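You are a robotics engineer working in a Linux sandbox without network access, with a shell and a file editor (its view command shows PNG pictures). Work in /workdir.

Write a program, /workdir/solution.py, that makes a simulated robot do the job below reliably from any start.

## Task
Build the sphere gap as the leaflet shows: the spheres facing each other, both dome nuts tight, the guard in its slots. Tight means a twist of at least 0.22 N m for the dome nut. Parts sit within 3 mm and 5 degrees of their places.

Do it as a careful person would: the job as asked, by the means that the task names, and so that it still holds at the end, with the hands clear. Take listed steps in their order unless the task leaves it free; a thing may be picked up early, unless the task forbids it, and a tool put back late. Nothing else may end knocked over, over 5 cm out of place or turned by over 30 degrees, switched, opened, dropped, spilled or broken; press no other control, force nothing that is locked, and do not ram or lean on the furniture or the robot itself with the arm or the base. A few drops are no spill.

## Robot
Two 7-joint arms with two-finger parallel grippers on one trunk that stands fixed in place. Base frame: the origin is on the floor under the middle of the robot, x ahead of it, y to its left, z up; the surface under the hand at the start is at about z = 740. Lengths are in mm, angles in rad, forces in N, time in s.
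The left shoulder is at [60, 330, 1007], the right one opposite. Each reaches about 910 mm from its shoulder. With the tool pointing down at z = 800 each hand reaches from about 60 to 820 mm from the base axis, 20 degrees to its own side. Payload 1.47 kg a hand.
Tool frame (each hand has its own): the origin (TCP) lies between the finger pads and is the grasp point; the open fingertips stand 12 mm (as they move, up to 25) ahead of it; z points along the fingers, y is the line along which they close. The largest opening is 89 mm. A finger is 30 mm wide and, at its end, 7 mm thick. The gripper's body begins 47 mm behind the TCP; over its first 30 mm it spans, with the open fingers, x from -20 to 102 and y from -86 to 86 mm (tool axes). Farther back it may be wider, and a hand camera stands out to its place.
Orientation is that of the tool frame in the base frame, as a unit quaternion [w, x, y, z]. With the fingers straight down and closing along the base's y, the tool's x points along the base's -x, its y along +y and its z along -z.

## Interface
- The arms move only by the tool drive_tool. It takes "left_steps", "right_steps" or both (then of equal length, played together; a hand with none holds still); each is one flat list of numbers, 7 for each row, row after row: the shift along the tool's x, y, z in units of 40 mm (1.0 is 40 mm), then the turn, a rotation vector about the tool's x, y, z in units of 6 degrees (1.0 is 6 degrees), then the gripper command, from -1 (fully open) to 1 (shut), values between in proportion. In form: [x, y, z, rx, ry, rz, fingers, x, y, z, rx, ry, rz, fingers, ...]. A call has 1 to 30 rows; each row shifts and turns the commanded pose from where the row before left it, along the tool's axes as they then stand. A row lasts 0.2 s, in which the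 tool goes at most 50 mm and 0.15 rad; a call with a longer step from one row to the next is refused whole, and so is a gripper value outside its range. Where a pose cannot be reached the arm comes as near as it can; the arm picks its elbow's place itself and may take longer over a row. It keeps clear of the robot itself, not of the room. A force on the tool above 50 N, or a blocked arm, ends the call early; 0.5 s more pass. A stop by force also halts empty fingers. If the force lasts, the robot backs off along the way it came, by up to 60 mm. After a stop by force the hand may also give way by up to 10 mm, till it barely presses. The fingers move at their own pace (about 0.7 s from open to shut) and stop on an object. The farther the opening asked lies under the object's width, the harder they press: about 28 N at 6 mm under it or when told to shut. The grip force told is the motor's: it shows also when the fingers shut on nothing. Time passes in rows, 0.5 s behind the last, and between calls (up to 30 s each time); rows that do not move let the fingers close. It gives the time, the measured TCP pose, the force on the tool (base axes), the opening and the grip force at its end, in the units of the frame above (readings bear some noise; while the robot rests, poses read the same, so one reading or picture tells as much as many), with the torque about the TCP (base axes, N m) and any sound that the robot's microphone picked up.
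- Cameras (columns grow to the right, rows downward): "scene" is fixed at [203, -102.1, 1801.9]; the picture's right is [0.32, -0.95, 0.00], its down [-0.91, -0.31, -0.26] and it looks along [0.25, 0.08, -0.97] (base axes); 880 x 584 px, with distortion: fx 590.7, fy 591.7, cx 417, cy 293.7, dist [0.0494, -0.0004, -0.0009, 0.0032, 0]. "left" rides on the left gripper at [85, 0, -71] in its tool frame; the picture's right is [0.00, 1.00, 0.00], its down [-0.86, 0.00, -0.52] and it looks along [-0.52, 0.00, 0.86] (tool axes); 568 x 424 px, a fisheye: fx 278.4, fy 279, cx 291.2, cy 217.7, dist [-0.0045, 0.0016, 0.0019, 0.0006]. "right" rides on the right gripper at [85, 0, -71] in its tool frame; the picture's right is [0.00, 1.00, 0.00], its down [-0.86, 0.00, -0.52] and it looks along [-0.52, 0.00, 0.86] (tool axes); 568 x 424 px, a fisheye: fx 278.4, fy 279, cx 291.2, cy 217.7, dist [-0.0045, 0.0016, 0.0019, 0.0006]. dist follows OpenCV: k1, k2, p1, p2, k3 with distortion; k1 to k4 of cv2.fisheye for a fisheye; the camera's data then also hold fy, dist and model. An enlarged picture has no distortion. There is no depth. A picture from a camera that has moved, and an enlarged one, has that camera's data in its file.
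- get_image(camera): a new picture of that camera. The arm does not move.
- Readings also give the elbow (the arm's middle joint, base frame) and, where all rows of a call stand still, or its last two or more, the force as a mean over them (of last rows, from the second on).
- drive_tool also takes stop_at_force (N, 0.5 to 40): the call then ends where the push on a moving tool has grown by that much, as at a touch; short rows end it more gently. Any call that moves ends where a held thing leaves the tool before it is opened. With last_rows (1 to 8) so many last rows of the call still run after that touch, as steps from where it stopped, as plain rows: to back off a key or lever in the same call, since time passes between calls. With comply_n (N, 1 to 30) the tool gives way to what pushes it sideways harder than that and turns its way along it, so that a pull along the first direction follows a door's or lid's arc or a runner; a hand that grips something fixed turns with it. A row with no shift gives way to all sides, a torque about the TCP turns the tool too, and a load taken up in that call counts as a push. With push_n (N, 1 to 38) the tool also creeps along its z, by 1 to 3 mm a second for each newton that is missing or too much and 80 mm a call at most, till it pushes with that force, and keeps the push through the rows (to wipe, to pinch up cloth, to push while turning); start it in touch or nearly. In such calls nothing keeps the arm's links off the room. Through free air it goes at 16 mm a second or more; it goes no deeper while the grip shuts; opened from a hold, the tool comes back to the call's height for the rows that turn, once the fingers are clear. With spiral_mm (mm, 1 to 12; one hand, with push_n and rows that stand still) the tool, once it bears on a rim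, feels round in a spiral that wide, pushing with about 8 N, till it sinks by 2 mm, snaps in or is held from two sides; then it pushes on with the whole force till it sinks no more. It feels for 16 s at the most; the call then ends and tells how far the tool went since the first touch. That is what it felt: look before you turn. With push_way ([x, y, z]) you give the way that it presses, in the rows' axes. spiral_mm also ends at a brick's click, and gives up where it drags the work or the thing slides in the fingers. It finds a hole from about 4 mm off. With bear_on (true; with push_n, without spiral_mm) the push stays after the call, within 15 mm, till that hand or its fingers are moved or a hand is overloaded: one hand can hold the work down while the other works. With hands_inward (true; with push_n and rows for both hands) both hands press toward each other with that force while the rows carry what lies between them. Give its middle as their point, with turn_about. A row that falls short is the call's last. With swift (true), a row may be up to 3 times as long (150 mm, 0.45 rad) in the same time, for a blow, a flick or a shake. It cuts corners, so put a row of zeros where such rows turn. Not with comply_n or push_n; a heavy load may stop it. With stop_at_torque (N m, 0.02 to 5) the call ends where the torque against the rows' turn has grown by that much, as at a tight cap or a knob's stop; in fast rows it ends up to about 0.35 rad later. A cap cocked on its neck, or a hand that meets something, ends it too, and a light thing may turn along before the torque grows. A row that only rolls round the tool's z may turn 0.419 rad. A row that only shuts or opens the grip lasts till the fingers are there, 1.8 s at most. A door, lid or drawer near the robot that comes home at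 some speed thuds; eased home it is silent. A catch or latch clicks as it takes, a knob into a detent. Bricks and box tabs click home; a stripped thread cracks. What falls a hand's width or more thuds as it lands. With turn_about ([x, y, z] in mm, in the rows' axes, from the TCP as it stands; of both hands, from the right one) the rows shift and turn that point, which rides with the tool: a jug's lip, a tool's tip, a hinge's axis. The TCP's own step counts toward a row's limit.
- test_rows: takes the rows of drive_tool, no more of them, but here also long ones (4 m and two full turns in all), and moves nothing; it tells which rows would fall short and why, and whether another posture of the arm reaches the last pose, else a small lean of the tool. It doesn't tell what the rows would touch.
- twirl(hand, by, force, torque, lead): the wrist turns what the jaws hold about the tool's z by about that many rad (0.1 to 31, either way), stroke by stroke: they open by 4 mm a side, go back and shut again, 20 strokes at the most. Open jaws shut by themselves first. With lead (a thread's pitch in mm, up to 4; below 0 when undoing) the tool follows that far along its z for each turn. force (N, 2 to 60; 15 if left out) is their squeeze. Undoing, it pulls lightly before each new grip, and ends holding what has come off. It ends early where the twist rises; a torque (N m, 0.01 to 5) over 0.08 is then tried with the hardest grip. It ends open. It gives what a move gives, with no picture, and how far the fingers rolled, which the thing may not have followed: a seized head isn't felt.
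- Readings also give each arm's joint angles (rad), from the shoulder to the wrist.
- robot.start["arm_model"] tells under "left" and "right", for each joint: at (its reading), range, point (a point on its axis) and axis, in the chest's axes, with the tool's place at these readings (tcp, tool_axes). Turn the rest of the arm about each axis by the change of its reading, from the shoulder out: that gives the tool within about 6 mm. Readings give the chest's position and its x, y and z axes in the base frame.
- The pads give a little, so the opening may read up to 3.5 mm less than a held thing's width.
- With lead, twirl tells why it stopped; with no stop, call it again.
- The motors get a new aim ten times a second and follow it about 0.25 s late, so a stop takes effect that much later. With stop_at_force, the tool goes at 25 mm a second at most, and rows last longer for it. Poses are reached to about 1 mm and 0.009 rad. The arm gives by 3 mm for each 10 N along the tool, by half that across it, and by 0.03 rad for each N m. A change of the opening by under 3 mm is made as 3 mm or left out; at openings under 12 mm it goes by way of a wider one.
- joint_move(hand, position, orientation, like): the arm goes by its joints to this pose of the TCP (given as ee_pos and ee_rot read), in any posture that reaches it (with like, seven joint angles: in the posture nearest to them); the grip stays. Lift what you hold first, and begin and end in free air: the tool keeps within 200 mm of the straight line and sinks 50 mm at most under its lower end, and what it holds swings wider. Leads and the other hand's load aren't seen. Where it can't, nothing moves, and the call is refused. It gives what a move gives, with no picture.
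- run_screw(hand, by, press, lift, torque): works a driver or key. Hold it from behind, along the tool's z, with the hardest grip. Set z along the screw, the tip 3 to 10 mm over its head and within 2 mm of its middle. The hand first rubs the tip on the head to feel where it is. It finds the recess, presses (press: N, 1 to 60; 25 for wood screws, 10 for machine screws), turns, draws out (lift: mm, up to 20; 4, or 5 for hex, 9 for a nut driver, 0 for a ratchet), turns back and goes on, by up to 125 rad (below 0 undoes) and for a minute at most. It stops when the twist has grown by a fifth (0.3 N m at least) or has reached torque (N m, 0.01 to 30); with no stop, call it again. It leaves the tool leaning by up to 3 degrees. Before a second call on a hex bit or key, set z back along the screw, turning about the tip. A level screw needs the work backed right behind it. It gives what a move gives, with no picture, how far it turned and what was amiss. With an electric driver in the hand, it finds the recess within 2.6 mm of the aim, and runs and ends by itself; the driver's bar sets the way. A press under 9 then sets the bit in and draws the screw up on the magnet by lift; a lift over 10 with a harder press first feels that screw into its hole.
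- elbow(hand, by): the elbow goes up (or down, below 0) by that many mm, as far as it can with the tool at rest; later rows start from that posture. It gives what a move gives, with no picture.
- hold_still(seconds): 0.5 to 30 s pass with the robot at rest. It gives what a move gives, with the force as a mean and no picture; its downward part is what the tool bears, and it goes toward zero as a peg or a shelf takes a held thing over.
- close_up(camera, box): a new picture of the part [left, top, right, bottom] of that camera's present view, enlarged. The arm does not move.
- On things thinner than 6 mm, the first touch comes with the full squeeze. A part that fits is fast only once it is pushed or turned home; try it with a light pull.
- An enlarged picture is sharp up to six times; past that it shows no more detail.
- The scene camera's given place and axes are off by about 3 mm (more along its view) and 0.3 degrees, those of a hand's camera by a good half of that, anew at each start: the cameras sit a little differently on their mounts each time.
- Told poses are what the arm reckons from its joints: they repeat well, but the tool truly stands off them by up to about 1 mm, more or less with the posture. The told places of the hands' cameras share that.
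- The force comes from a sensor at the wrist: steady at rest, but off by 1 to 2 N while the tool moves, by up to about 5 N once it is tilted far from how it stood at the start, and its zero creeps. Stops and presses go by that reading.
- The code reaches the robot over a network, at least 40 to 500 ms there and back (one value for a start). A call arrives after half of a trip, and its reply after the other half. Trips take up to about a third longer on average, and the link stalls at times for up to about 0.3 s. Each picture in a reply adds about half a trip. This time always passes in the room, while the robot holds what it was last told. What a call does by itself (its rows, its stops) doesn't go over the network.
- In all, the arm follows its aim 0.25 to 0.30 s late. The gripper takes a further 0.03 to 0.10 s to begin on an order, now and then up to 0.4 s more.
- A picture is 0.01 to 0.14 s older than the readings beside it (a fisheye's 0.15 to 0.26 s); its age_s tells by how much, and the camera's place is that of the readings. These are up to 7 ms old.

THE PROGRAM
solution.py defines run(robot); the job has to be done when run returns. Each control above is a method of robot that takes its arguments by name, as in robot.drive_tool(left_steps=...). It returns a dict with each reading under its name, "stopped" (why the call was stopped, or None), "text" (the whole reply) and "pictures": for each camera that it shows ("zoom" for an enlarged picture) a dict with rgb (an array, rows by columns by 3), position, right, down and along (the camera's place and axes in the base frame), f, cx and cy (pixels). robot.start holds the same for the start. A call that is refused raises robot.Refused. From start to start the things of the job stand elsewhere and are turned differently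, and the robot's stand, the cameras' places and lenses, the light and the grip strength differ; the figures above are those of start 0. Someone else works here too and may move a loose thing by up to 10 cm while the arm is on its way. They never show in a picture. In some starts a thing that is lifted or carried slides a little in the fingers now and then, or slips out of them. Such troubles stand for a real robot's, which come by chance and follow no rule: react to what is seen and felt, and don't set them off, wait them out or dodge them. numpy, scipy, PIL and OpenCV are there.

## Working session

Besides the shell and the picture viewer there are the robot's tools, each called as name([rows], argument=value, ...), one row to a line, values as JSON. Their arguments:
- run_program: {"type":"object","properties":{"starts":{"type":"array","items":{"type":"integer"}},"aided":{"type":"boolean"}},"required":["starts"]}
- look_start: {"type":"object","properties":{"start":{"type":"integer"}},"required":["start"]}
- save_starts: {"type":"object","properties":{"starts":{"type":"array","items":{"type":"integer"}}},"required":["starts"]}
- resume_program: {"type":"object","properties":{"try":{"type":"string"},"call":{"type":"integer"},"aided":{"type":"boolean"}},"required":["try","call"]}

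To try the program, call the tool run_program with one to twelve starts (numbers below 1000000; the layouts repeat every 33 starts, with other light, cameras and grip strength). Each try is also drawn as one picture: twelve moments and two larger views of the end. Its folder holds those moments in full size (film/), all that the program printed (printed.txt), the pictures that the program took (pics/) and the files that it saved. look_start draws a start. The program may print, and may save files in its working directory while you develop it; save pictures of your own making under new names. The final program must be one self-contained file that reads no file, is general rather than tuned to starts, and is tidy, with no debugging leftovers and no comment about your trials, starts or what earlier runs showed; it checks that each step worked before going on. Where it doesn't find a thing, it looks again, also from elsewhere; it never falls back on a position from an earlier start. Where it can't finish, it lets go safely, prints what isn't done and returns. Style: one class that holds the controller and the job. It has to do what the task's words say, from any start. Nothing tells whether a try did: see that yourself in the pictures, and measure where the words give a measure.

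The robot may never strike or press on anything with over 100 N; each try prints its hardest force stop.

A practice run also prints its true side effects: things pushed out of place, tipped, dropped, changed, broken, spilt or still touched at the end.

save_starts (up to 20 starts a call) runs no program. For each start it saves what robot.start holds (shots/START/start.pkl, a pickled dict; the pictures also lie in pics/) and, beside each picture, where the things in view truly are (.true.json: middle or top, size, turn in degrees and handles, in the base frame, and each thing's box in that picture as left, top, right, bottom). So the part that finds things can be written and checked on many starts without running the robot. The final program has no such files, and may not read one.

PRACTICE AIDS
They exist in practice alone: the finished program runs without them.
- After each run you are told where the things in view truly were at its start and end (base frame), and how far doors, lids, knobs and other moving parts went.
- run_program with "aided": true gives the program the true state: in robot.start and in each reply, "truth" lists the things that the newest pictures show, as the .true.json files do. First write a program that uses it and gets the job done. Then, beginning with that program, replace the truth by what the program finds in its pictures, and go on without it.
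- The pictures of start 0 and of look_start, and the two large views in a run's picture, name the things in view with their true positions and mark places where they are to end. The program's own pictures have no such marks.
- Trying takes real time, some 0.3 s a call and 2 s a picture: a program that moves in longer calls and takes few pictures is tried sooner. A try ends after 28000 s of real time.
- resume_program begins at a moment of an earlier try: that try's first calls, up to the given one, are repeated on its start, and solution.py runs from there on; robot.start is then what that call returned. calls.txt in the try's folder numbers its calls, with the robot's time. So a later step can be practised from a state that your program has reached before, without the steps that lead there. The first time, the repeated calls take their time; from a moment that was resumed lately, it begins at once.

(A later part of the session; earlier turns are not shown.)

run_program(starts=[438,439,440,441,442,443,444,445,446,447,448,449])

```text
start 438: the program ran to its end; ended at 819 s after 505 calls; force stops 0; side effects: none; picture: runs/052_start438/film.png
truly, at the start (base frame, mm): electrode post middle [523.0, 28.0, 802.0], turned -22.0 degrees; sphere electrode middle [276.0, 20.0, 757.0], turned 108.0 degrees; electrode post middle [261.0, -4.0, 775.0], turned 9.0 degrees; sphere electrode middle [367.0, 259.0, 777.0], turned -79.0 degrees; spark guard middle [316.0, -105.0, 824.0], turned 90.0 degrees; dome nut middle [453.0, -141.0, 752.0], turned -160.0 degrees; dome nut middle [451.0, -210.0, 752.0], turned 56.0 degrees; leaflet middle [674.0, 40.0, 873.0], turned -90.0 degrees; electrode holder middle [371.0, 264.0, 760.0], turned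 -79.0 degrees; arrester housing middle [460.0, -370.0, 791.0], turned -90.0 degrees; varistor middle [340.0, -350.0, 751.0], turned -90.0 degrees; varistor middle [340.0, -420.0, 751.0], turned -90.0 degrees; varistor middle [460.0, -470.0, 751.0], turned -90.0 degrees; varistor middle [340.0, -490.0, 751.0], turned -90.0 degrees
truly, at the end (base frame, mm): electrode post middle [440.0, -35.0, 818.0], turned -91.0 degrees; sphere electrode middle [440.0, -31.0, 867.0], turned 87.0 degrees; electrode post middle [440.0, 115.0, 818.0], turned -91.0 degrees; sphere electrode middle [440.0, 110.0, 867.0], turned -92.0 degrees; spark guard middle [440.0, 40.0, 838.0], turned 90.0 degrees; dome nut middle [440.0, -35.0, 884.0], turned -155.0 degrees; dome nut middle [440.0, 115.0, 884.0], turned 51.0 degrees; varistor middle [340.0, -350.0, 751.0], turned -90.0 degrees; arrester housing middle [460.0, -370.0, 791.0], turned -90.0 degrees; varistor middle [340.0, -420.0, 751.0], turned -90.0 degrees; electrode holder middle [371.0, 264.0, 760.0], turned -79.0 degrees; varistor middle [340.0, -490.0, 751.0], turned -90.0 degrees; varistor middle [460.0, -470.0, 751.0], turned -90.0 degrees
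Trouble: one electrode does not show where it was.
The sphere gap is built.

start 439: the program ran to its end; ended at 586 s after 410 calls; force stops 0; side effects: none; picture: runs/052_start439/film.png
truly, at the start (base frame, mm): electrode post middle [296.0, 241.0, 802.0], turned 169.0 degrees; sphere electrode middle [360.0, 26.0, 757.0], turned -94.0 degrees; electrode post middle [521.0, 3.0, 802.0], turned -148.0 degrees; sphere electrode middle [389.0, 177.0, 777.0], turned -85.0 degrees; spark guard middle [360.0, -343.0, 824.0], turned 25.0 degrees; dome nut middle [291.0, -107.0, 752.0], turned -178.0 degrees; dome nut middle [434.0, -243.0, 752.0], turned -75.0 degrees; arrester housing middle [460.0, -470.0, 791.0], turned -90.0 degrees; electrode holder middle [393.0, 182.0, 760.0], turned -85.0 degrees; leaflet middle [671.0, -73.0, 873.0], turned -89.0 degrees; varistor middle [340.0, -450.0, 751.0], turned -90.0 degrees; varistor middle [460.0, -570.0, 751.0], turned -90.0 degrees; varistor middle [340.0, -520.0, 751.0], turned -90.0 degrees; varistor middle [340.0, -590.0, 751.0], turned -90.0 degrees
truly, at the end (base frame, mm): electrode post middle [440.0, -135.0, 818.0], turned 89.0 degrees; sphere electrode middle [441.0, 10.0, 867.0], turned -90.0 degrees; electrode post middle [440.0, 15.0, 818.0], turned -90.0 degrees; sphere electrode middle [440.0, -131.0, 867.0], turned 89.0 degrees; spark guard middle [440.0, -60.0, 838.0], turned 90.0 degrees; dome nut middle [440.0, 15.0, 884.0], turned -180.0 degrees; dome nut middle [440.0, -135.0, 884.0], turned -100.0 degrees; varistor middle [340.0, -450.0, 751.0], turned -90.0 degrees; arrester housing middle [460.0, -470.0, 791.0], turned -90.0 degrees; varistor middle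 [340.0, -520.0, 751.0], turned -90.0 degrees; electrode holder middle [393.0, 182.0, 760.0], turned -85.0 degrees; varistor middle [340.0, -590.0, 751.0], turned -90.0 degrees; varistor middle [460.0, -570.0, 751.0], turned -90.0 degrees
The sphere gap is built.

start 440: the program ran to its end; ended at 695 s after 442 calls; force stops 0; side effects: none; picture: runs/052_start440/film.png
truly, at the start (base frame, mm): electrode post middle [323.0, 139.0, 802.0], turned 48.0 degrees; sphere electrode middle [326.0, 275.0, 757.0], turned 94.0 degrees; electrode post middle [445.0, 84.0, 816.0], turned -49.0 degrees; sphere electrode middle [383.0, 171.0, 757.0], turned 114.0 degrees; spark guard middle [548.0, -91.0, 824.0], turned 130.0 degrees; dome nut middle [310.0, 31.0, 752.0], turned -48.0 degrees; dome nut middle [565.0, 94.0, 752.0], turned 85.0 degrees; arrester housing middle [510.0, -270.0, 791.0], turned -90.0 degrees; varistor middle [390.0, -250.0, 751.0], turned -90.0 degrees; varistor middle [390.0, -320.0, 751.0], turned -90.0 degrees; electrode holder middle [470.0, 370.0, 760.0], turned -90.0 degrees; leaflet middle [729.0, 125.0, 873.0], turned -88.0 degrees; varistor middle [510.0, -370.0, 751.0], turned -90.0 degrees; varistor middle [390.0, -390.0, 751.0], turned -90.0 degrees
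truly, at the end (base frame, mm): electrode post middle [490.0, 215.0, 818.0], turned 89.0 degrees; sphere electrode middle [490.0, 210.0, 867.0], turned -92.0 degrees; electrode post middle [490.0, 65.0, 818.0], turned -91.0 degrees; sphere electrode middle [490.0, 69.0, 867.0], turned 88.0 degrees; spark guard middle [490.0, 140.0, 838.0], turned 90.0 degrees; dome nut middle [490.0, 215.0, 884.0], turned -46.0 degrees; dome nut middle [490.0, 65.0, 884.0], turned 102.0 degrees; varistor middle [390.0, -250.0, 751.0], turned -90.0 degrees; arrester housing middle [510.0, -270.0, 791.0], turned -90.0 degrees; varistor middle [390.0, -320.0, 751.0], turned -90.0 degrees; electrode holder middle [470.0, 370.0, 760.0], turned -90.0 degrees; varistor middle [390.0, -390.0, 751.0], turned -90.0 degrees; varistor middle [510.0, -370.0, 751.0], turned -90.0 degrees
The sphere gap is built.

start 441: the program ran to its end; ended at 844 s after 541 calls; force stops 0; side effects: none; picture: runs/052_start441/film.png
truly, at the start (base frame, mm): electrode post middle [308.0, 163.0, 802.0], turned -78.0 degrees; sphere electrode middle [372.0, 62.0, 768.0], turned -141.0 degrees; electrode post middle [302.0, 410.0, 802.0], turned -50.0 degrees; sphere electrode middle [296.0, 304.0, 761.0], turned 170.0 degrees; spark guard middle [409.0, -159.0, 824.0], turned -107.0 degrees; dome nut middle [365.0, 176.0, 752.0], turned 88.0 degrees; dome nut middle [294.0, -140.0, 752.0], turned -53.0 degrees; electrode holder middle [402.0, 329.0, 760.0], turned -96.0 degrees; leaflet middle [653.0, 89.0, 873.0], turned -89.0 degrees; arrester housing middle [460.0, -320.0, 791.0], turned -90.0 degrees; varistor middle [340.0, -300.0, 751.0], turned -90.0 degrees
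truly, at the end (base frame, mm): electrode post middle [440.0, 165.0, 818.0], turned -91.0 degrees; sphere electrode middle [440.0, 20.0, 867.0], turned 88.0 degrees; electrode post middle [440.0, 15.0, 818.0], turned -91.0 degrees; sphere electrode middle [440.0, 160.0, 867.0], turned -91.0 degrees; spark guard middle [440.0, 90.0, 838.0], turned -90.0 degrees; dome nut middle [440.0, 165.0, 884.0], turned 80.0 degrees; dome nut middle [440.0, 15.0, 884.0], turned -55.0 degrees; varistor middle [340.0, -300.0, 751.0], turned -90.0 degrees; arrester housing middle [460.0, -320.0, 791.0], turned -90.0 degrees; varistor middle [340.0, -370.0, 751.0], turned -90.0 degrees; electrode holder middle [402.0, 329.0, 760.0], turned -96.0 degrees; varistor middle [340.0, -440.0, 751.0], turned -90.0 degrees; varistor middle [460.0, -420.0, 751.0], turned -90.0 degrees
Trouble: the left hand was stopped: stopped in row 1 (left hand): the held thing left the tool; the commanded pose is now the measured one.
Trouble: the nut is not where it was.
The sphere gap is built.

start 442: the program ran to its end; ended at 633 s after 429 calls; force stops 0; side effects: none; picture: runs/052_start442/film.png
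truly, at the start (base frame, mm): electrode post middle [556.0, 88.0, 802.0], turned -17.0 degrees; sphere electrode middle [342.0, 344.0, 761.0], turned 14.0 degrees; electrode post middle [473.0, 150.0, 816.0], turned -60.0 degrees; sphere electrode middle [366.0, 143.0, 757.0], turned -175.0 degrees; spark guard middle [359.0, -26.0, 824.0], turned 113.0 degrees; dome nut middle [386.0, -129.0, 752.0], turned 165.0 degrees; dome nut middle [533.0, -161.0, 752.0], turned 22.0 degrees; electrode holder middle [404.0, 274.0, 760.0], turned -101.0 degrees; arrester housing middle [510.0, -370.0, 791.0], turned -90.0 degrees; varistor middle [390.0, -350.0, 751.0], turned -90.0 degrees; leaflet middle [729.0, -24.0, 873.0], turned -86.0 degrees; varistor middle [390.0, -420.0, 751.0], turned -90.0 degrees; varistor middle [510.0, -470.0, 751.0], turned -90.0 degrees
truly, at the end (base frame, mm): electrode post middle [490.0, -35.0, 818.0], turned -91.0 degrees; sphere electrode middle [490.0, -31.0, 867.0], turned 89.0 degrees; electrode post middle [490.0, 115.0, 818.0], turned -92.0 degrees; sphere electrode middle [490.0, 111.0, 867.0], turned -89.0 degrees; spark guard middle [490.0, 40.0, 838.0], turned 90.0 degrees; dome nut middle [490.0, 115.0, 884.0], turned 155.0 degrees; dome nut middle [490.0, -35.0, 884.0], turned 28.0 degrees; varistor middle [390.0, -350.0, 751.0], turned -90.0 degrees; arrester housing middle [510.0, -370.0, 791.0], turned -90.0 degrees; varistor middle [390.0, -420.0, 751.0], turned -90.0 degrees; electrode holder middle [404.0, 274.0, 760.0], turned -101.0 degrees; varistor middle [390.0, -490.0, 751.0], turned -90.0 degrees; varistor middle [510.0, -470.0, 751.0], turned -90.0 degrees
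The sphere gap is built.

start 443: the program ran to its end; ended at 1492 s after 790 calls; force stops 0; side effects: none; picture: runs/052_start443/film.png
truly, at the start (base frame, mm): electrode post middle [634.0, 400.0, 802.0], turned -42.0 degrees; sphere electrode middle [594.0, 175.0, 763.0], turned -35.0 degrees; electrode post middle [482.0, 362.0, 812.0], turned -43.0 degrees; sphere electrode middle [505.0, 48.0, 769.0], turned -163.0 degrees; spark guard middle [475.0, -140.0, 824.0], turned 85.0 degrees; dome nut middle [589.0, -156.0, 752.0], turned 144.0 degrees; dome nut middle [400.0, 38.0, 752.0], turned -102.0 degrees; electrode holder middle [520.0, 324.0, 760.0], turned -82.0 degrees; leaflet middle [774.0, 90.0, 873.0], turned -90.0 degrees; arrester housing middle [560.0, -320.0, 791.0], turned -90.0 degrees; varistor middle [440.0, -300.0, 751.0], turned -90.0 degrees
truly, at the end (base frame, mm): electrode post middle [540.0, 15.0, 818.0], turned -91.0 degrees; sphere electrode middle [540.0, 159.0, 867.0], turned -90.0 degrees; electrode post middle [540.0, 165.0, 818.0], turned -90.0 degrees; sphere electrode middle [540.0, 19.0, 867.0], turned 90.0 degrees; spark guard middle [540.0, 90.0, 838.0], turned 90.0 degrees; dome nut middle [540.0, 165.0, 884.0], turned 14.0 degrees; dome nut middle [540.0, 15.0, 884.0], turned -137.0 degrees; varistor middle [440.0, -300.0, 751.0], turned -90.0 degrees; arrester housing middle [560.0, -320.0, 791.0], turned -90.0 degrees; varistor middle [440.0, -370.0, 751.0], turned -90.0 degrees; electrode holder middle [520.0, 324.0, 760.0], turned -82.0 degrees; varistor middle [440.0, -440.0, 751.0], turned -90.0 degrees; varistor middle [560.0, -420.0, 751.0], turned -90.0 degrees
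Trouble: the right hand was stopped: stopped in row 1 (right hand): the held thing left the tool; the commanded pose is now the measured one.
Trouble: the right hand was stopped: stopped in row 12 (right hand): the held thing left the tool; the commanded pose is now the measured one.
Trouble: the right hand was stopped: stopped in row 1 (right hand): the held thing left the tool; the commanded pose is now the measured one.
Trouble: the right hand was stopped: stopped in row 2 (right hand): the held thing left the tool; the commanded pose is now the measured one.
The sphere gap is built.

start 444: the program ran to its end; ended at 1094 s after 716 calls; force stops 0; side effects: none; picture: runs/052_start444/film.png
truly, at the start (base frame, mm): electrode post middle [269.0, 172.0, 802.0], turned 47.0 degrees; sphere electrode middle [367.0, -112.0, 767.0], turned -138.0 degrees; electrode post middle [248.0, -7.0, 802.0], turned -62.0 degrees; sphere electrode middle [370.0, 21.0, 757.0], turned -170.0 degrees; spark guard middle [430.0, -395.0, 824.0], turned 17.0 degrees; dome nut middle [519.0, -65.0, 752.0], turned -150.0 degrees; dome nut middle [279.0, -319.0, 752.0], turned 162.0 degrees; arrester housing middle [460.0, -520.0, 791.0], turned -90.0 degrees; varistor middle [340.0, -500.0, 751.0], turned -90.0 degrees; varistor middle [340.0, -570.0, 751.0], turned -90.0 degrees; leaflet middle [663.0, -130.0, 873.0], turned -90.0 degrees; electrode holder middle [396.0, 107.0, 760.0], turned -93.0 degrees; varistor middle [460.0, -620.0, 751.0], turned -90.0 degrees; varistor middle [340.0, -640.0, 751.0], turned -90.0 degrees
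truly, at the end (base frame, mm): electrode post middle [440.0, -185.0, 818.0], turned 89.0 degrees; sphere electrode middle [440.0, -180.0, 867.0], turned 89.0 degrees; electrode post middle [440.0, -35.0, 818.0], turned -91.0 degrees; sphere electrode middle [439.0, -40.0, 867.0], turned -90.0 degrees; spark guard middle [440.0, -110.0, 838.0], turned 90.0 degrees; dome nut middle [440.0, -35.0, 884.0], turned 91.0 degrees; dome nut middle [440.0, -185.0, 884.0], turned -147.0 degrees; varistor middle [340.0, -500.0, 751.0], turned -90.0 degrees; arrester housing middle [460.0, -520.0, 791.0], turned -90.0 degrees; varistor middle [340.0, -570.0, 751.0], turned -90.0 degrees; electrode holder middle [396.0, 107.0, 760.0], turned -93.0 degrees; varistor middle [340.0, -640.0, 751.0], turned -90.0 degrees; varistor middle [460.0, -620.0, 751.0], turned -90.0 degrees
Trouble: the left hand was stopped: stopped in row 7 (left hand): the held thing left the tool; the commanded pose is now the measured one.
Trouble: the right hand was stopped: stopped in row 6 (right hand): the held thing left the tool; the commanded pose is now the measured one.
Trouble: the guard has left the fingers.
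Trouble: the right hand was stopped: stopped in row 6 (right hand): the held thing left the tool; the commanded pose is now the measured one.
The sphere gap is built.

start 445: the program ran to its end; ended at 652 s after 453 calls; force stops 0; side effects: none; picture: runs/052_start445/film.png
truly, at the start (base frame, mm): electrode post middle [481.0, -24.0, 816.0], turned 153.0 degrees; sphere electrode middle [292.0, 59.0, 757.0], turned 95.0 degrees; electrode post middle [403.0, 145.0, 816.0], turned 119.0 degrees; sphere electrode middle [439.0, 326.0, 761.0], turned 16.0 degrees; spark guard middle [385.0, -177.0, 824.0], turned -29.0 degrees; dome nut middle [482.0, -284.0, 752.0], turned -14.0 degrees; dome nut middle [281.0, -220.0, 752.0], turned -133.0 degrees; arrester housing middle [460.0, -370.0, 791.0], turned -90.0 degrees; varistor middle [340.0, -350.0, 751.0], turned -90.0 degrees; electrode holder middle [420.0, 268.0, 760.0], turned -97.0 degrees; leaflet middle [679.0, -47.0, 873.0], turned -85.0 degrees; varistor middle [340.0, -420.0, 751.0], turned -90.0 degrees; varistor middle [460.0, -470.0, 751.0], turned -90.0 degrees; varistor middle [340.0, -490.0, 751.0], turned -90.0 degrees
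truly, at the end (base frame, mm): electrode post middle [440.0, -35.0, 818.0], turned 89.0 degrees; sphere electrode middle [440.0, -31.0, 867.0], turned 89.0 degrees; electrode post middle [440.0, 115.0, 818.0], turned 90.0 degrees; sphere electrode middle [440.0, 110.0, 867.0], turned -90.0 degrees; spark guard middle [440.0, 40.0, 838.0], turned -90.0 degrees; dome nut middle [440.0, 115.0, 884.0], turned -7.0 degrees; dome nut middle [440.0, -35.0, 884.0], turned -124.0 degrees; varistor middle [340.0, -350.0, 751.0], turned -90.0 degrees; arrester housing middle [460.0, -370.0, 791.0], turned -90.0 degrees; varistor middle [340.0, -420.0, 751.0], turned -90.0 degrees; electrode holder middle [420.0, 268.0, 760.0], turned -97.0 degrees; varistor middle [340.0, -490.0, 751.0], turned -90.0 degrees; varistor middle [460.0, -470.0, 751.0], turned -90.0 degrees
The sphere gap is built.

start 446: the program ran to its end; ended at 715 s after 478 calls; force stops 0; side effects: none; picture: runs/052_start446/film.png
truly, at the start (base frame, mm): electrode post middle [608.0, 3.0, 802.0], turned -51.0 degrees; sphere electrode middle [351.0, 53.0, 757.0], turned 113.0 degrees; electrode post middle [590.0, -100.0, 816.0], turned 148.0 degrees; sphere electrode middle [461.0, 109.0, 777.0], turned -89.0 degrees; spark guard middle [501.0, -280.0, 824.0], turned -11.0 degrees; dome nut middle [417.0, -131.0, 752.0], turned 28.0 degrees; dome nut middle [465.0, -425.0, 752.0], turned -60.0 degrees; electrode holder middle [466.0, 114.0, 760.0], turned -89.0 degrees; arrester housing middle [560.0, -520.0, 791.0], turned -90.0 degrees; varistor middle [440.0, -500.0, 751.0], turned -90.0 degrees; varistor middle [440.0, -570.0, 751.0], turned -90.0 degrees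; varistor middle [440.0, -640.0, 751.0], turned -90.0 degrees; varistor middle [560.0, -620.0, 751.0], turned -90.0 degrees; leaflet middle [775.0, -187.0, 873.0], turned -84.0 degrees
truly, at the end (base frame, mm): electrode post middle [540.0, -185.0, 818.0], turned -91.0 degrees; sphere electrode middle [540.0, -180.0, 867.0], turned 89.0 degrees; electrode post middle [540.0, -35.0, 818.0], turned 90.0 degrees; sphere electrode middle [540.0, -40.0, 867.0], turned -90.0 degrees; spark guard middle [540.0, -110.0, 838.0], turned -90.0 degrees; dome nut middle [540.0, -185.0, 884.0], turned 36.0 degrees; dome nut middle [540.0, -35.0, 884.0], turned -45.0 degrees; varistor middle [440.0, -500.0, 751.0], turned -90.0 degrees; arrester housing middle [560.0, -520.0, 791.0], turned -90.0 degrees; varistor middle [440.0, -570.0, 751.0], turned -90.0 degrees; electrode holder middle [465.0, 114.0, 760.0], turned -89.0 degrees; varistor middle [440.0, -640.0, 751.0], turned -90.0 degrees; varistor middle [560.0, -620.0, 751.0], turned -90.0 degrees
Trouble: the right hand was stopped: stopped in row 4 (right hand): the held thing left the tool; the commanded pose is now the measured one.
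The sphere gap is built.

start 447: the program ran to its end; ended at 743 s after 496 calls; force stops 0; side effects: none; picture: runs/052_start447/film.png
truly, at the start (base frame, mm): electrode post middle [320.0, 150.0, 802.0], turned 66.0 degrees; sphere electrode middle [324.0, -39.0, 757.0], turned 55.0 degrees; electrode post middle [519.0, 118.0, 782.0], turned -88.0 degrees; sphere electrode middle [476.0, 158.0, 778.0], turned 30.0 degrees; spark guard middle [486.0, -287.0, 824.0], turned 132.0 degrees; dome nut middle [392.0, -208.0, 752.0], turned -59.0 degrees; dome nut middle [386.0, -319.0, 752.0], turned -134.0 degrees; electrode holder middle [471.0, 177.0, 760.0], turned -88.0 degrees; varistor middle [390.0, -450.0, 751.0], turned -90.0 degrees; arrester housing middle [510.0, -470.0, 791.0], turned -90.0 degrees; varistor middle [390.0, -520.0, 751.0], turned -90.0 degrees; leaflet middle [751.0, -115.0, 873.0], turned -80.0 degrees
truly, at the end (base frame, mm): electrode post middle [490.0, -136.0, 818.0], turned 90.0 degrees; sphere electrode middle [490.0, -130.0, 867.0], turned 89.0 degrees; electrode post middle [490.0, 15.0, 818.0], turned -91.0 degrees; sphere electrode middle [490.0, 10.0, 867.0], turned -93.0 degrees; spark guard middle [490.0, -61.0, 838.0], turned 90.0 degrees; dome nut middle [490.0, -136.0, 884.0], turned -60.0 degrees; dome nut middle [490.0, 15.0, 884.0], turned -113.0 degrees; varistor middle [390.0, -450.0, 751.0], turned -90.0 degrees; arrester housing middle [510.0, -470.0, 791.0], turned -90.0 degrees; varistor middle [390.0, -520.0, 751.0], turned -90.0 degrees; electrode holder middle [470.0, 178.0, 760.0], turned -87.0 degrees; varistor middle [390.0, -590.0, 751.0], turned -90.0 degrees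; varistor middle [510.0, -570.0, 751.0], turned -90.0 degrees
Trouble: the electrode is not in its seat.
The sphere gap is built.

start 448: the program ran to its end; ended at 680 s after 480 calls; force stops 0; side effects: none; picture: runs/052_start448/film.png
truly, at the start (base frame, mm): electrode post middle [332.0, 243.0, 802.0], turned -85.0 degrees; sphere electrode middle [353.0, 115.0, 757.0], turned 176.0 degrees; electrode post middle [356.0, -118.0, 802.0], turned -29.0 degrees; sphere electrode middle [374.0, 39.0, 763.0], turned -168.0 degrees; spark guard middle [464.0, -277.0, 824.0], turned -125.0 degrees; dome nut middle [252.0, 41.0, 752.0], turned 55.0 degrees; dome nut middle [519.0, -178.0, 752.0], turned -155.0 degrees; electrode holder middle [426.0, 186.0, 760.0], turned -84.0 degrees; arrester housing middle [460.0, -470.0, 791.0], turned -90.0 degrees; varistor middle [340.0, -450.0, 751.0], turned -90.0 degrees; leaflet middle [708.0, -114.0, 873.0], turned -81.0 degrees; varistor middle [340.0, -520.0, 751.0], turned -90.0 degrees
truly, at the end (base frame, mm): electrode post middle [440.0, 15.0, 818.0], turned -90.0 degrees; sphere electrode middle [440.0, 9.0, 867.0], turned -90.0 degrees; electrode post middle [440.0, -135.0, 818.0], turned -91.0 degrees; sphere electrode middle [440.0, -131.0, 867.0], turned 88.0 degrees; spark guard middle [440.0, -60.0, 838.0], turned -90.0 degrees; dome nut middle [440.0, 15.0, 884.0], turned 58.0 degrees; dome nut middle [440.0, -135.0, 884.0], turned -98.0 degrees; varistor middle [340.0, -450.0, 751.0], turned -90.0 degrees; arrester housing middle [460.0, -470.0, 791.0], turned -90.0 degrees; varistor middle [340.0, -520.0, 751.0], turned -90.0 degrees; electrode holder middle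 [426.0, 186.0, 760.0], turned -84.0 degrees; varistor middle [340.0, -590.0, 751.0], turned -90.0 degrees; varistor middle [460.0, -570.0, 751.0], turned -90.0 degrees
The sphere gap is built.

start 449: the program ran to its end; ended at 716 s after 444 calls; force stops 0; side effects: none; picture: runs/052_start449/film.png
truly, at the start (base frame, mm): electrode post middle [271.0, 301.0, 802.0], turned -133.0 degrees; sphere electrode middle [316.0, 180.0, 762.0], turned 76.0 degrees; electrode post middle [534.0, 39.0, 802.0], turned 128.0 degrees; sphere electrode middle [394.0, 47.0, 766.0], turned -36.0 degrees; spark guard middle [482.0, -197.0, 824.0], turned 54.0 degrees; dome nut middle [288.0, -141.0, 752.0], turned 59.0 degrees; dome nut middle [271.0, -222.0, 752.0], turned -21.0 degrees; arrester housing middle [460.0, -370.0, 791.0], turned -90.0 degrees; varistor middle [460.0, -470.0, 751.0], turned -90.0 degrees; varistor middle [340.0, -350.0, 751.0], turned -90.0 degrees; varistor middle [340.0, -420.0, 751.0], turned -90.0 degrees; electrode holder middle [434.0, 268.0, 760.0], turned -94.0 degrees; varistor middle [340.0, -490.0, 751.0], turned -90.0 degrees; leaflet middle [674.0, 40.0, 873.0], turned -90.0 degrees; leaflet middle [698.0, -620.0, 873.0], turned -90.0 degrees
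truly, at the end (base frame, mm): electrode post middle [440.0, 115.0, 818.0], turned -91.0 degrees; sphere electrode middle [440.0, 110.0, 867.0], turned -91.0 degrees; electrode post middle [440.0, -35.0, 818.0], turned 89.0 degrees; sphere electrode middle [440.0, -30.0, 867.0], turned 89.0 degrees; spark guard middle [440.0, 40.0, 838.0], turned 90.0 degrees; dome nut middle [440.0, -35.0, 884.0], turned 59.0 degrees; dome nut middle [440.0, 115.0, 884.0], turned -19.0 degrees; varistor middle [340.0, -350.0, 751.0], turned -90.0 degrees; arrester housing middle [460.0, -370.0, 791.0], turned -90.0 degrees; varistor middle [340.0, -420.0, 751.0], turned -90.0 degrees; electrode holder middle [434.0, 268.0, 760.0], turned -94.0 degrees; varistor middle [340.0, -490.0, 751.0], turned -90.0 degrees; varistor middle [460.0, -470.0, 751.0], turned -90.0 degrees
The sphere gap is built.
```

```bash
cd /workdir/dev && ls -la && cat build.py && cp -r /workdir/dev /workdir/dev_bak_052 && python3 build.py final && wc /workdir/solution.py && awk 'length>120' /workdir/solution.py | wc -l && grep -n -i -E "trial|debug|hook|open\(|imwrite|pickle|truth|start [0-9]|earlier run|TODO" /workdir/solution.py
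```

```text
total 26736
drwxr-xr-x 3 agent agent     4096 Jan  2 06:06 .
drwxr-xr-x 9 agent agent     4096 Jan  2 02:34 ..
-rw-r--r-- 1 agent agent     4608 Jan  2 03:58 a_geom.py
-rw-r--r-- 1 agent agent    11949 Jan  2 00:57 b_model.py
-rw-r--r-- 1 agent agent      454 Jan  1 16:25 build.py
-rw-r--r-- 1 agent agent     9084 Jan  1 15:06 c_see.py
drwxr-xr-x 2 agent agent     4096 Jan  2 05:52 cache
-rw-r--r-- 1 agent agent 26649808 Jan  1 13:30 col.npy
-rw-r--r-- 1 agent agent     2470 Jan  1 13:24 col.py
-rw-r--r-- 1 agent agent     9211 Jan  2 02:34 d_find.py
-rw-r--r-- 1 agent agent     4355 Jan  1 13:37 dims.py
-rw-r--r-- 1 agent agent    40686 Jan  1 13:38 dimstate.pkl
-rw-r--r-- 1 agent agent     3636 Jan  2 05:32 drop.py
-rw-r--r-- 1 agent agent     1264 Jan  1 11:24 e1.py
-rw-r--r-- 1 agent agent     1639 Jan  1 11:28 e2.py
-rw-r--r-- 1 agent agent     4443 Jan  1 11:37 e3.py
-rw-r--r-- 1 agent agent    26136 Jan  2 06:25 e_plan.py
-rw-r--r-- 1 agent agent    33912 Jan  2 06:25 f_job.py
-rw-r--r-- 1 agent agent    90695 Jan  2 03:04 final_038.txt
-rw-r--r-- 1 agent agent     6753 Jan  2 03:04 hooks.py
-rw-r--r-- 1 agent agent    33006 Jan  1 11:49 init.pkl
-rw-r--r-- 1 agent agent     5469 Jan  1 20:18 lib.py
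-rw-r--r-- 1 agent agent     2596 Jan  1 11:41 meas.py
-rw-r--r-- 1 agent agent      890 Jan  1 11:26 mont.py
-rw-r--r-- 1 agent agent     3473 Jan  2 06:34 o0.txt
-rw-r--r-- 1 agent agent     3181 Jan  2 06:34 o1.txt
-rw-r--r-- 1 agent agent     1749 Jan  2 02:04 o2.txt
-rw-r--r-- 1 agent agent      706 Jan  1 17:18 ov.py
-rw-r--r-- 1 agent agent      153 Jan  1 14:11 par.sh
-rw-r--r-- 1 agent agent     1886 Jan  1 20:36 r10.txt
-rw-r--r-- 1 agent agent     1303 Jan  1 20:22 r25.txt
-rw-r--r-- 1 agent agent     1838 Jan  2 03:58 r41.txt
-rw-r--r-- 1 agent agent     3555 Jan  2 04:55 r42.txt
-rw-r--r-- 1 agent agent    18794 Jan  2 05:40 r45.txt
-rw-r--r-- 1 agent agent     5520 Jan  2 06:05 r48.txt
-rw-r--r-- 1 agent agent     6654 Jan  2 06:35 r49.txt
-rw-r--r-- 1 agent agent    21565 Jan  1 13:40 ref.pkl
-rw-r--r-- 1 agent agent     1626 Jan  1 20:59 sm.py
-rw-r--r-- 1 agent agent      180 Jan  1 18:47 sub.py
-rw-r--r-- 1 agent agent      670 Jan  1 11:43 t1.py
-rw-r--r-- 1 agent agent     2011 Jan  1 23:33 t10.py
-rw-r--r-- 1 agent agent     2065 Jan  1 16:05 t11.py
-rw-r--r-- 1 agent agent      921 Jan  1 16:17 t12.py
-rw-r--r-- 1 agent agent      495 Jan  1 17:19 t13.py
-rw-r--r-- 1 agent agent     1677 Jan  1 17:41 t14.py
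-rw-r--r-- 1 agent agent      753 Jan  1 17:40 t15.py
-rw-r--r-- 1 agent agent      979 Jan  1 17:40 t16.py
-rw-r--r-- 1 agent agent      389 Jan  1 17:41 t17.py
-rw-r--r-- 1 agent agent     2199 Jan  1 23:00 t18.py
-rw-r--r-- 1 agent agent      959 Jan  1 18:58 t19.py
-rw-r--r-- 1 agent agent     1359 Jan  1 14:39 t2.py
-rw-r--r-- 1 agent agent      960 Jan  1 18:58 t20.py
-rw-r--r-- 1 agent agent     1164 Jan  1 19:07 t21.py
-rw-r--r-- 1 agent agent     1588 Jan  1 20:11 t22.py
-rw-r--r-- 1 agent agent      774 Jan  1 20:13 t23.py
-rw-r--r-- 1 agent agent      925 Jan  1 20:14 t24.py
-rw-r--r-- 1 agent agent      529 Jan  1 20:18 t25.py
-rw-r--r-- 1 agent agent      748 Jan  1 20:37 t26.py
-rw-r--r-- 1 agent agent      386 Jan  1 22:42 t27.py
-rw-r--r-- 1 agent agent     1581 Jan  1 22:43 t28.py
-rw-r--r-- 1 agent agent      696 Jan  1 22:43 t29.py
-rw-r--r-- 1 agent agent      493 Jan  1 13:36 t3.py
-rw-r--r-- 1 agent agent     1377 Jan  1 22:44 t30.py
-rw-r--r-- 1 agent agent     2171 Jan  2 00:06 t31.py
-rw-r--r-- 1 agent agent     2031 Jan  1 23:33 t32.py
-rw-r--r-- 1 agent agent      567 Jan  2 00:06 t33.py
-rw-r--r-- 1 agent agent     1812 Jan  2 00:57 t34.py
-rw-r--r-- 1 agent agent      581 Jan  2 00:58 t35.py
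-rw-r--r-- 1 agent agent      540 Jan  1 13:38 t4.py
-rw-r--r-- 1 agent agent      945 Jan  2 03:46 t40.py
-rw-r--r-- 1 agent agent     1520 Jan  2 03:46 t41.py
-rw-r--r-- 1 agent agent      898 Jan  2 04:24 t42.py
-rw-r--r-- 1 agent agent      870 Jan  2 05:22 t43.py
-rw-r--r-- 1 agent agent      830 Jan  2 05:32 t44.py
-rw-r--r-- 1 agent agent     1744 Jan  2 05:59 t45.py
-rw-r--r-- 1 agent agent     1198 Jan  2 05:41 t46.py
-rw-r--r-- 1 agent agent     1546 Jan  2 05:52 t47.py
-rw-r--r-- 1 agent agent     2039 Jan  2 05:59 t48.py
-rw-r--r-- 1 agent agent      798 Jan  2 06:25 t49.py
-rw-r--r-- 1 agent agent     2722 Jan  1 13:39 t5.py
-rw-r--r-- 1 agent agent     1003 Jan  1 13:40 t6.py
-rw-r--r-- 1 agent agent      228 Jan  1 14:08 t7.py
-rw-r--r-- 1 agent agent      805 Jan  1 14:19 t8.py
-rw-r--r-- 1 agent agent      785 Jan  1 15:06 t9.py
-rw-r--r-- 1 agent agent      873 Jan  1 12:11 vs.py
-rw-r--r-- 1 agent agent     2057 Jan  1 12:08 x1.py
-rw-r--r-- 1 agent agent     1697 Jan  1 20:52 x10.py
-rw-r--r-- 1 agent agent     1166 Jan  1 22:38 x11.py
-rw-r--r-- 1 agent agent     1206 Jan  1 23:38 x12.py
-rw-r--r-- 1 agent agent     1762 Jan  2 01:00 x13.py
-rw-r--r-- 1 agent agent      481 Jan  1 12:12 x2.py
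-rw-r--r-- 1 agent agent     2326 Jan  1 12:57 x3.py
-rw-r--r-- 1 agent agent     1482 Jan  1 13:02 x4.py
-rw-r--r-- 1 agent agent      466 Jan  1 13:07 x5.py
-rw-r--r-- 1 agent agent      923 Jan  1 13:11 x6.py
-rw-r--r-- 1 agent agent     1417 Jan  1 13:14 x7.py
-rw-r--r-- 1 agent agent     1038 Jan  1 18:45 x8.py
-rw-r--r-- 1 agent agent     1095 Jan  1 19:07 x9.py
-rw-r--r-- 1 agent agent     1548 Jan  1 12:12 xarm.py
-rw-r--r-- 1 agent agent       78 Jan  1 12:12 xb.sh
-rw-r--r-- 1 agent agent     4872 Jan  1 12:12 xc.py
-rw-r--r-- 1 agent agent     2928 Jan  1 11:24 xlib.py
import glob,sys
src=''.join(open(f).read() for f in sorted(glob.glob('/workdir/dev/[a-z]_*.py')))
if 'final' in sys.argv:
    src=src.replace(', rgb=picture["rgb"])',')')
else:
    src+='\n'+open('/workdir/dev/xarm.py').read()+'\n'+open('/workdir/dev/hooks.py').read()
    for a in sys.argv[1:]: src+='\n'+open('/workdir/dev/'+a).read()
compile(src,'solution.py','exec'); open('/workdir/solution.py','w').write(src); print(len(src.splitlines()),'lines')
1846 lines
 1846 11477 94880 /workdir/solution.py
0
```

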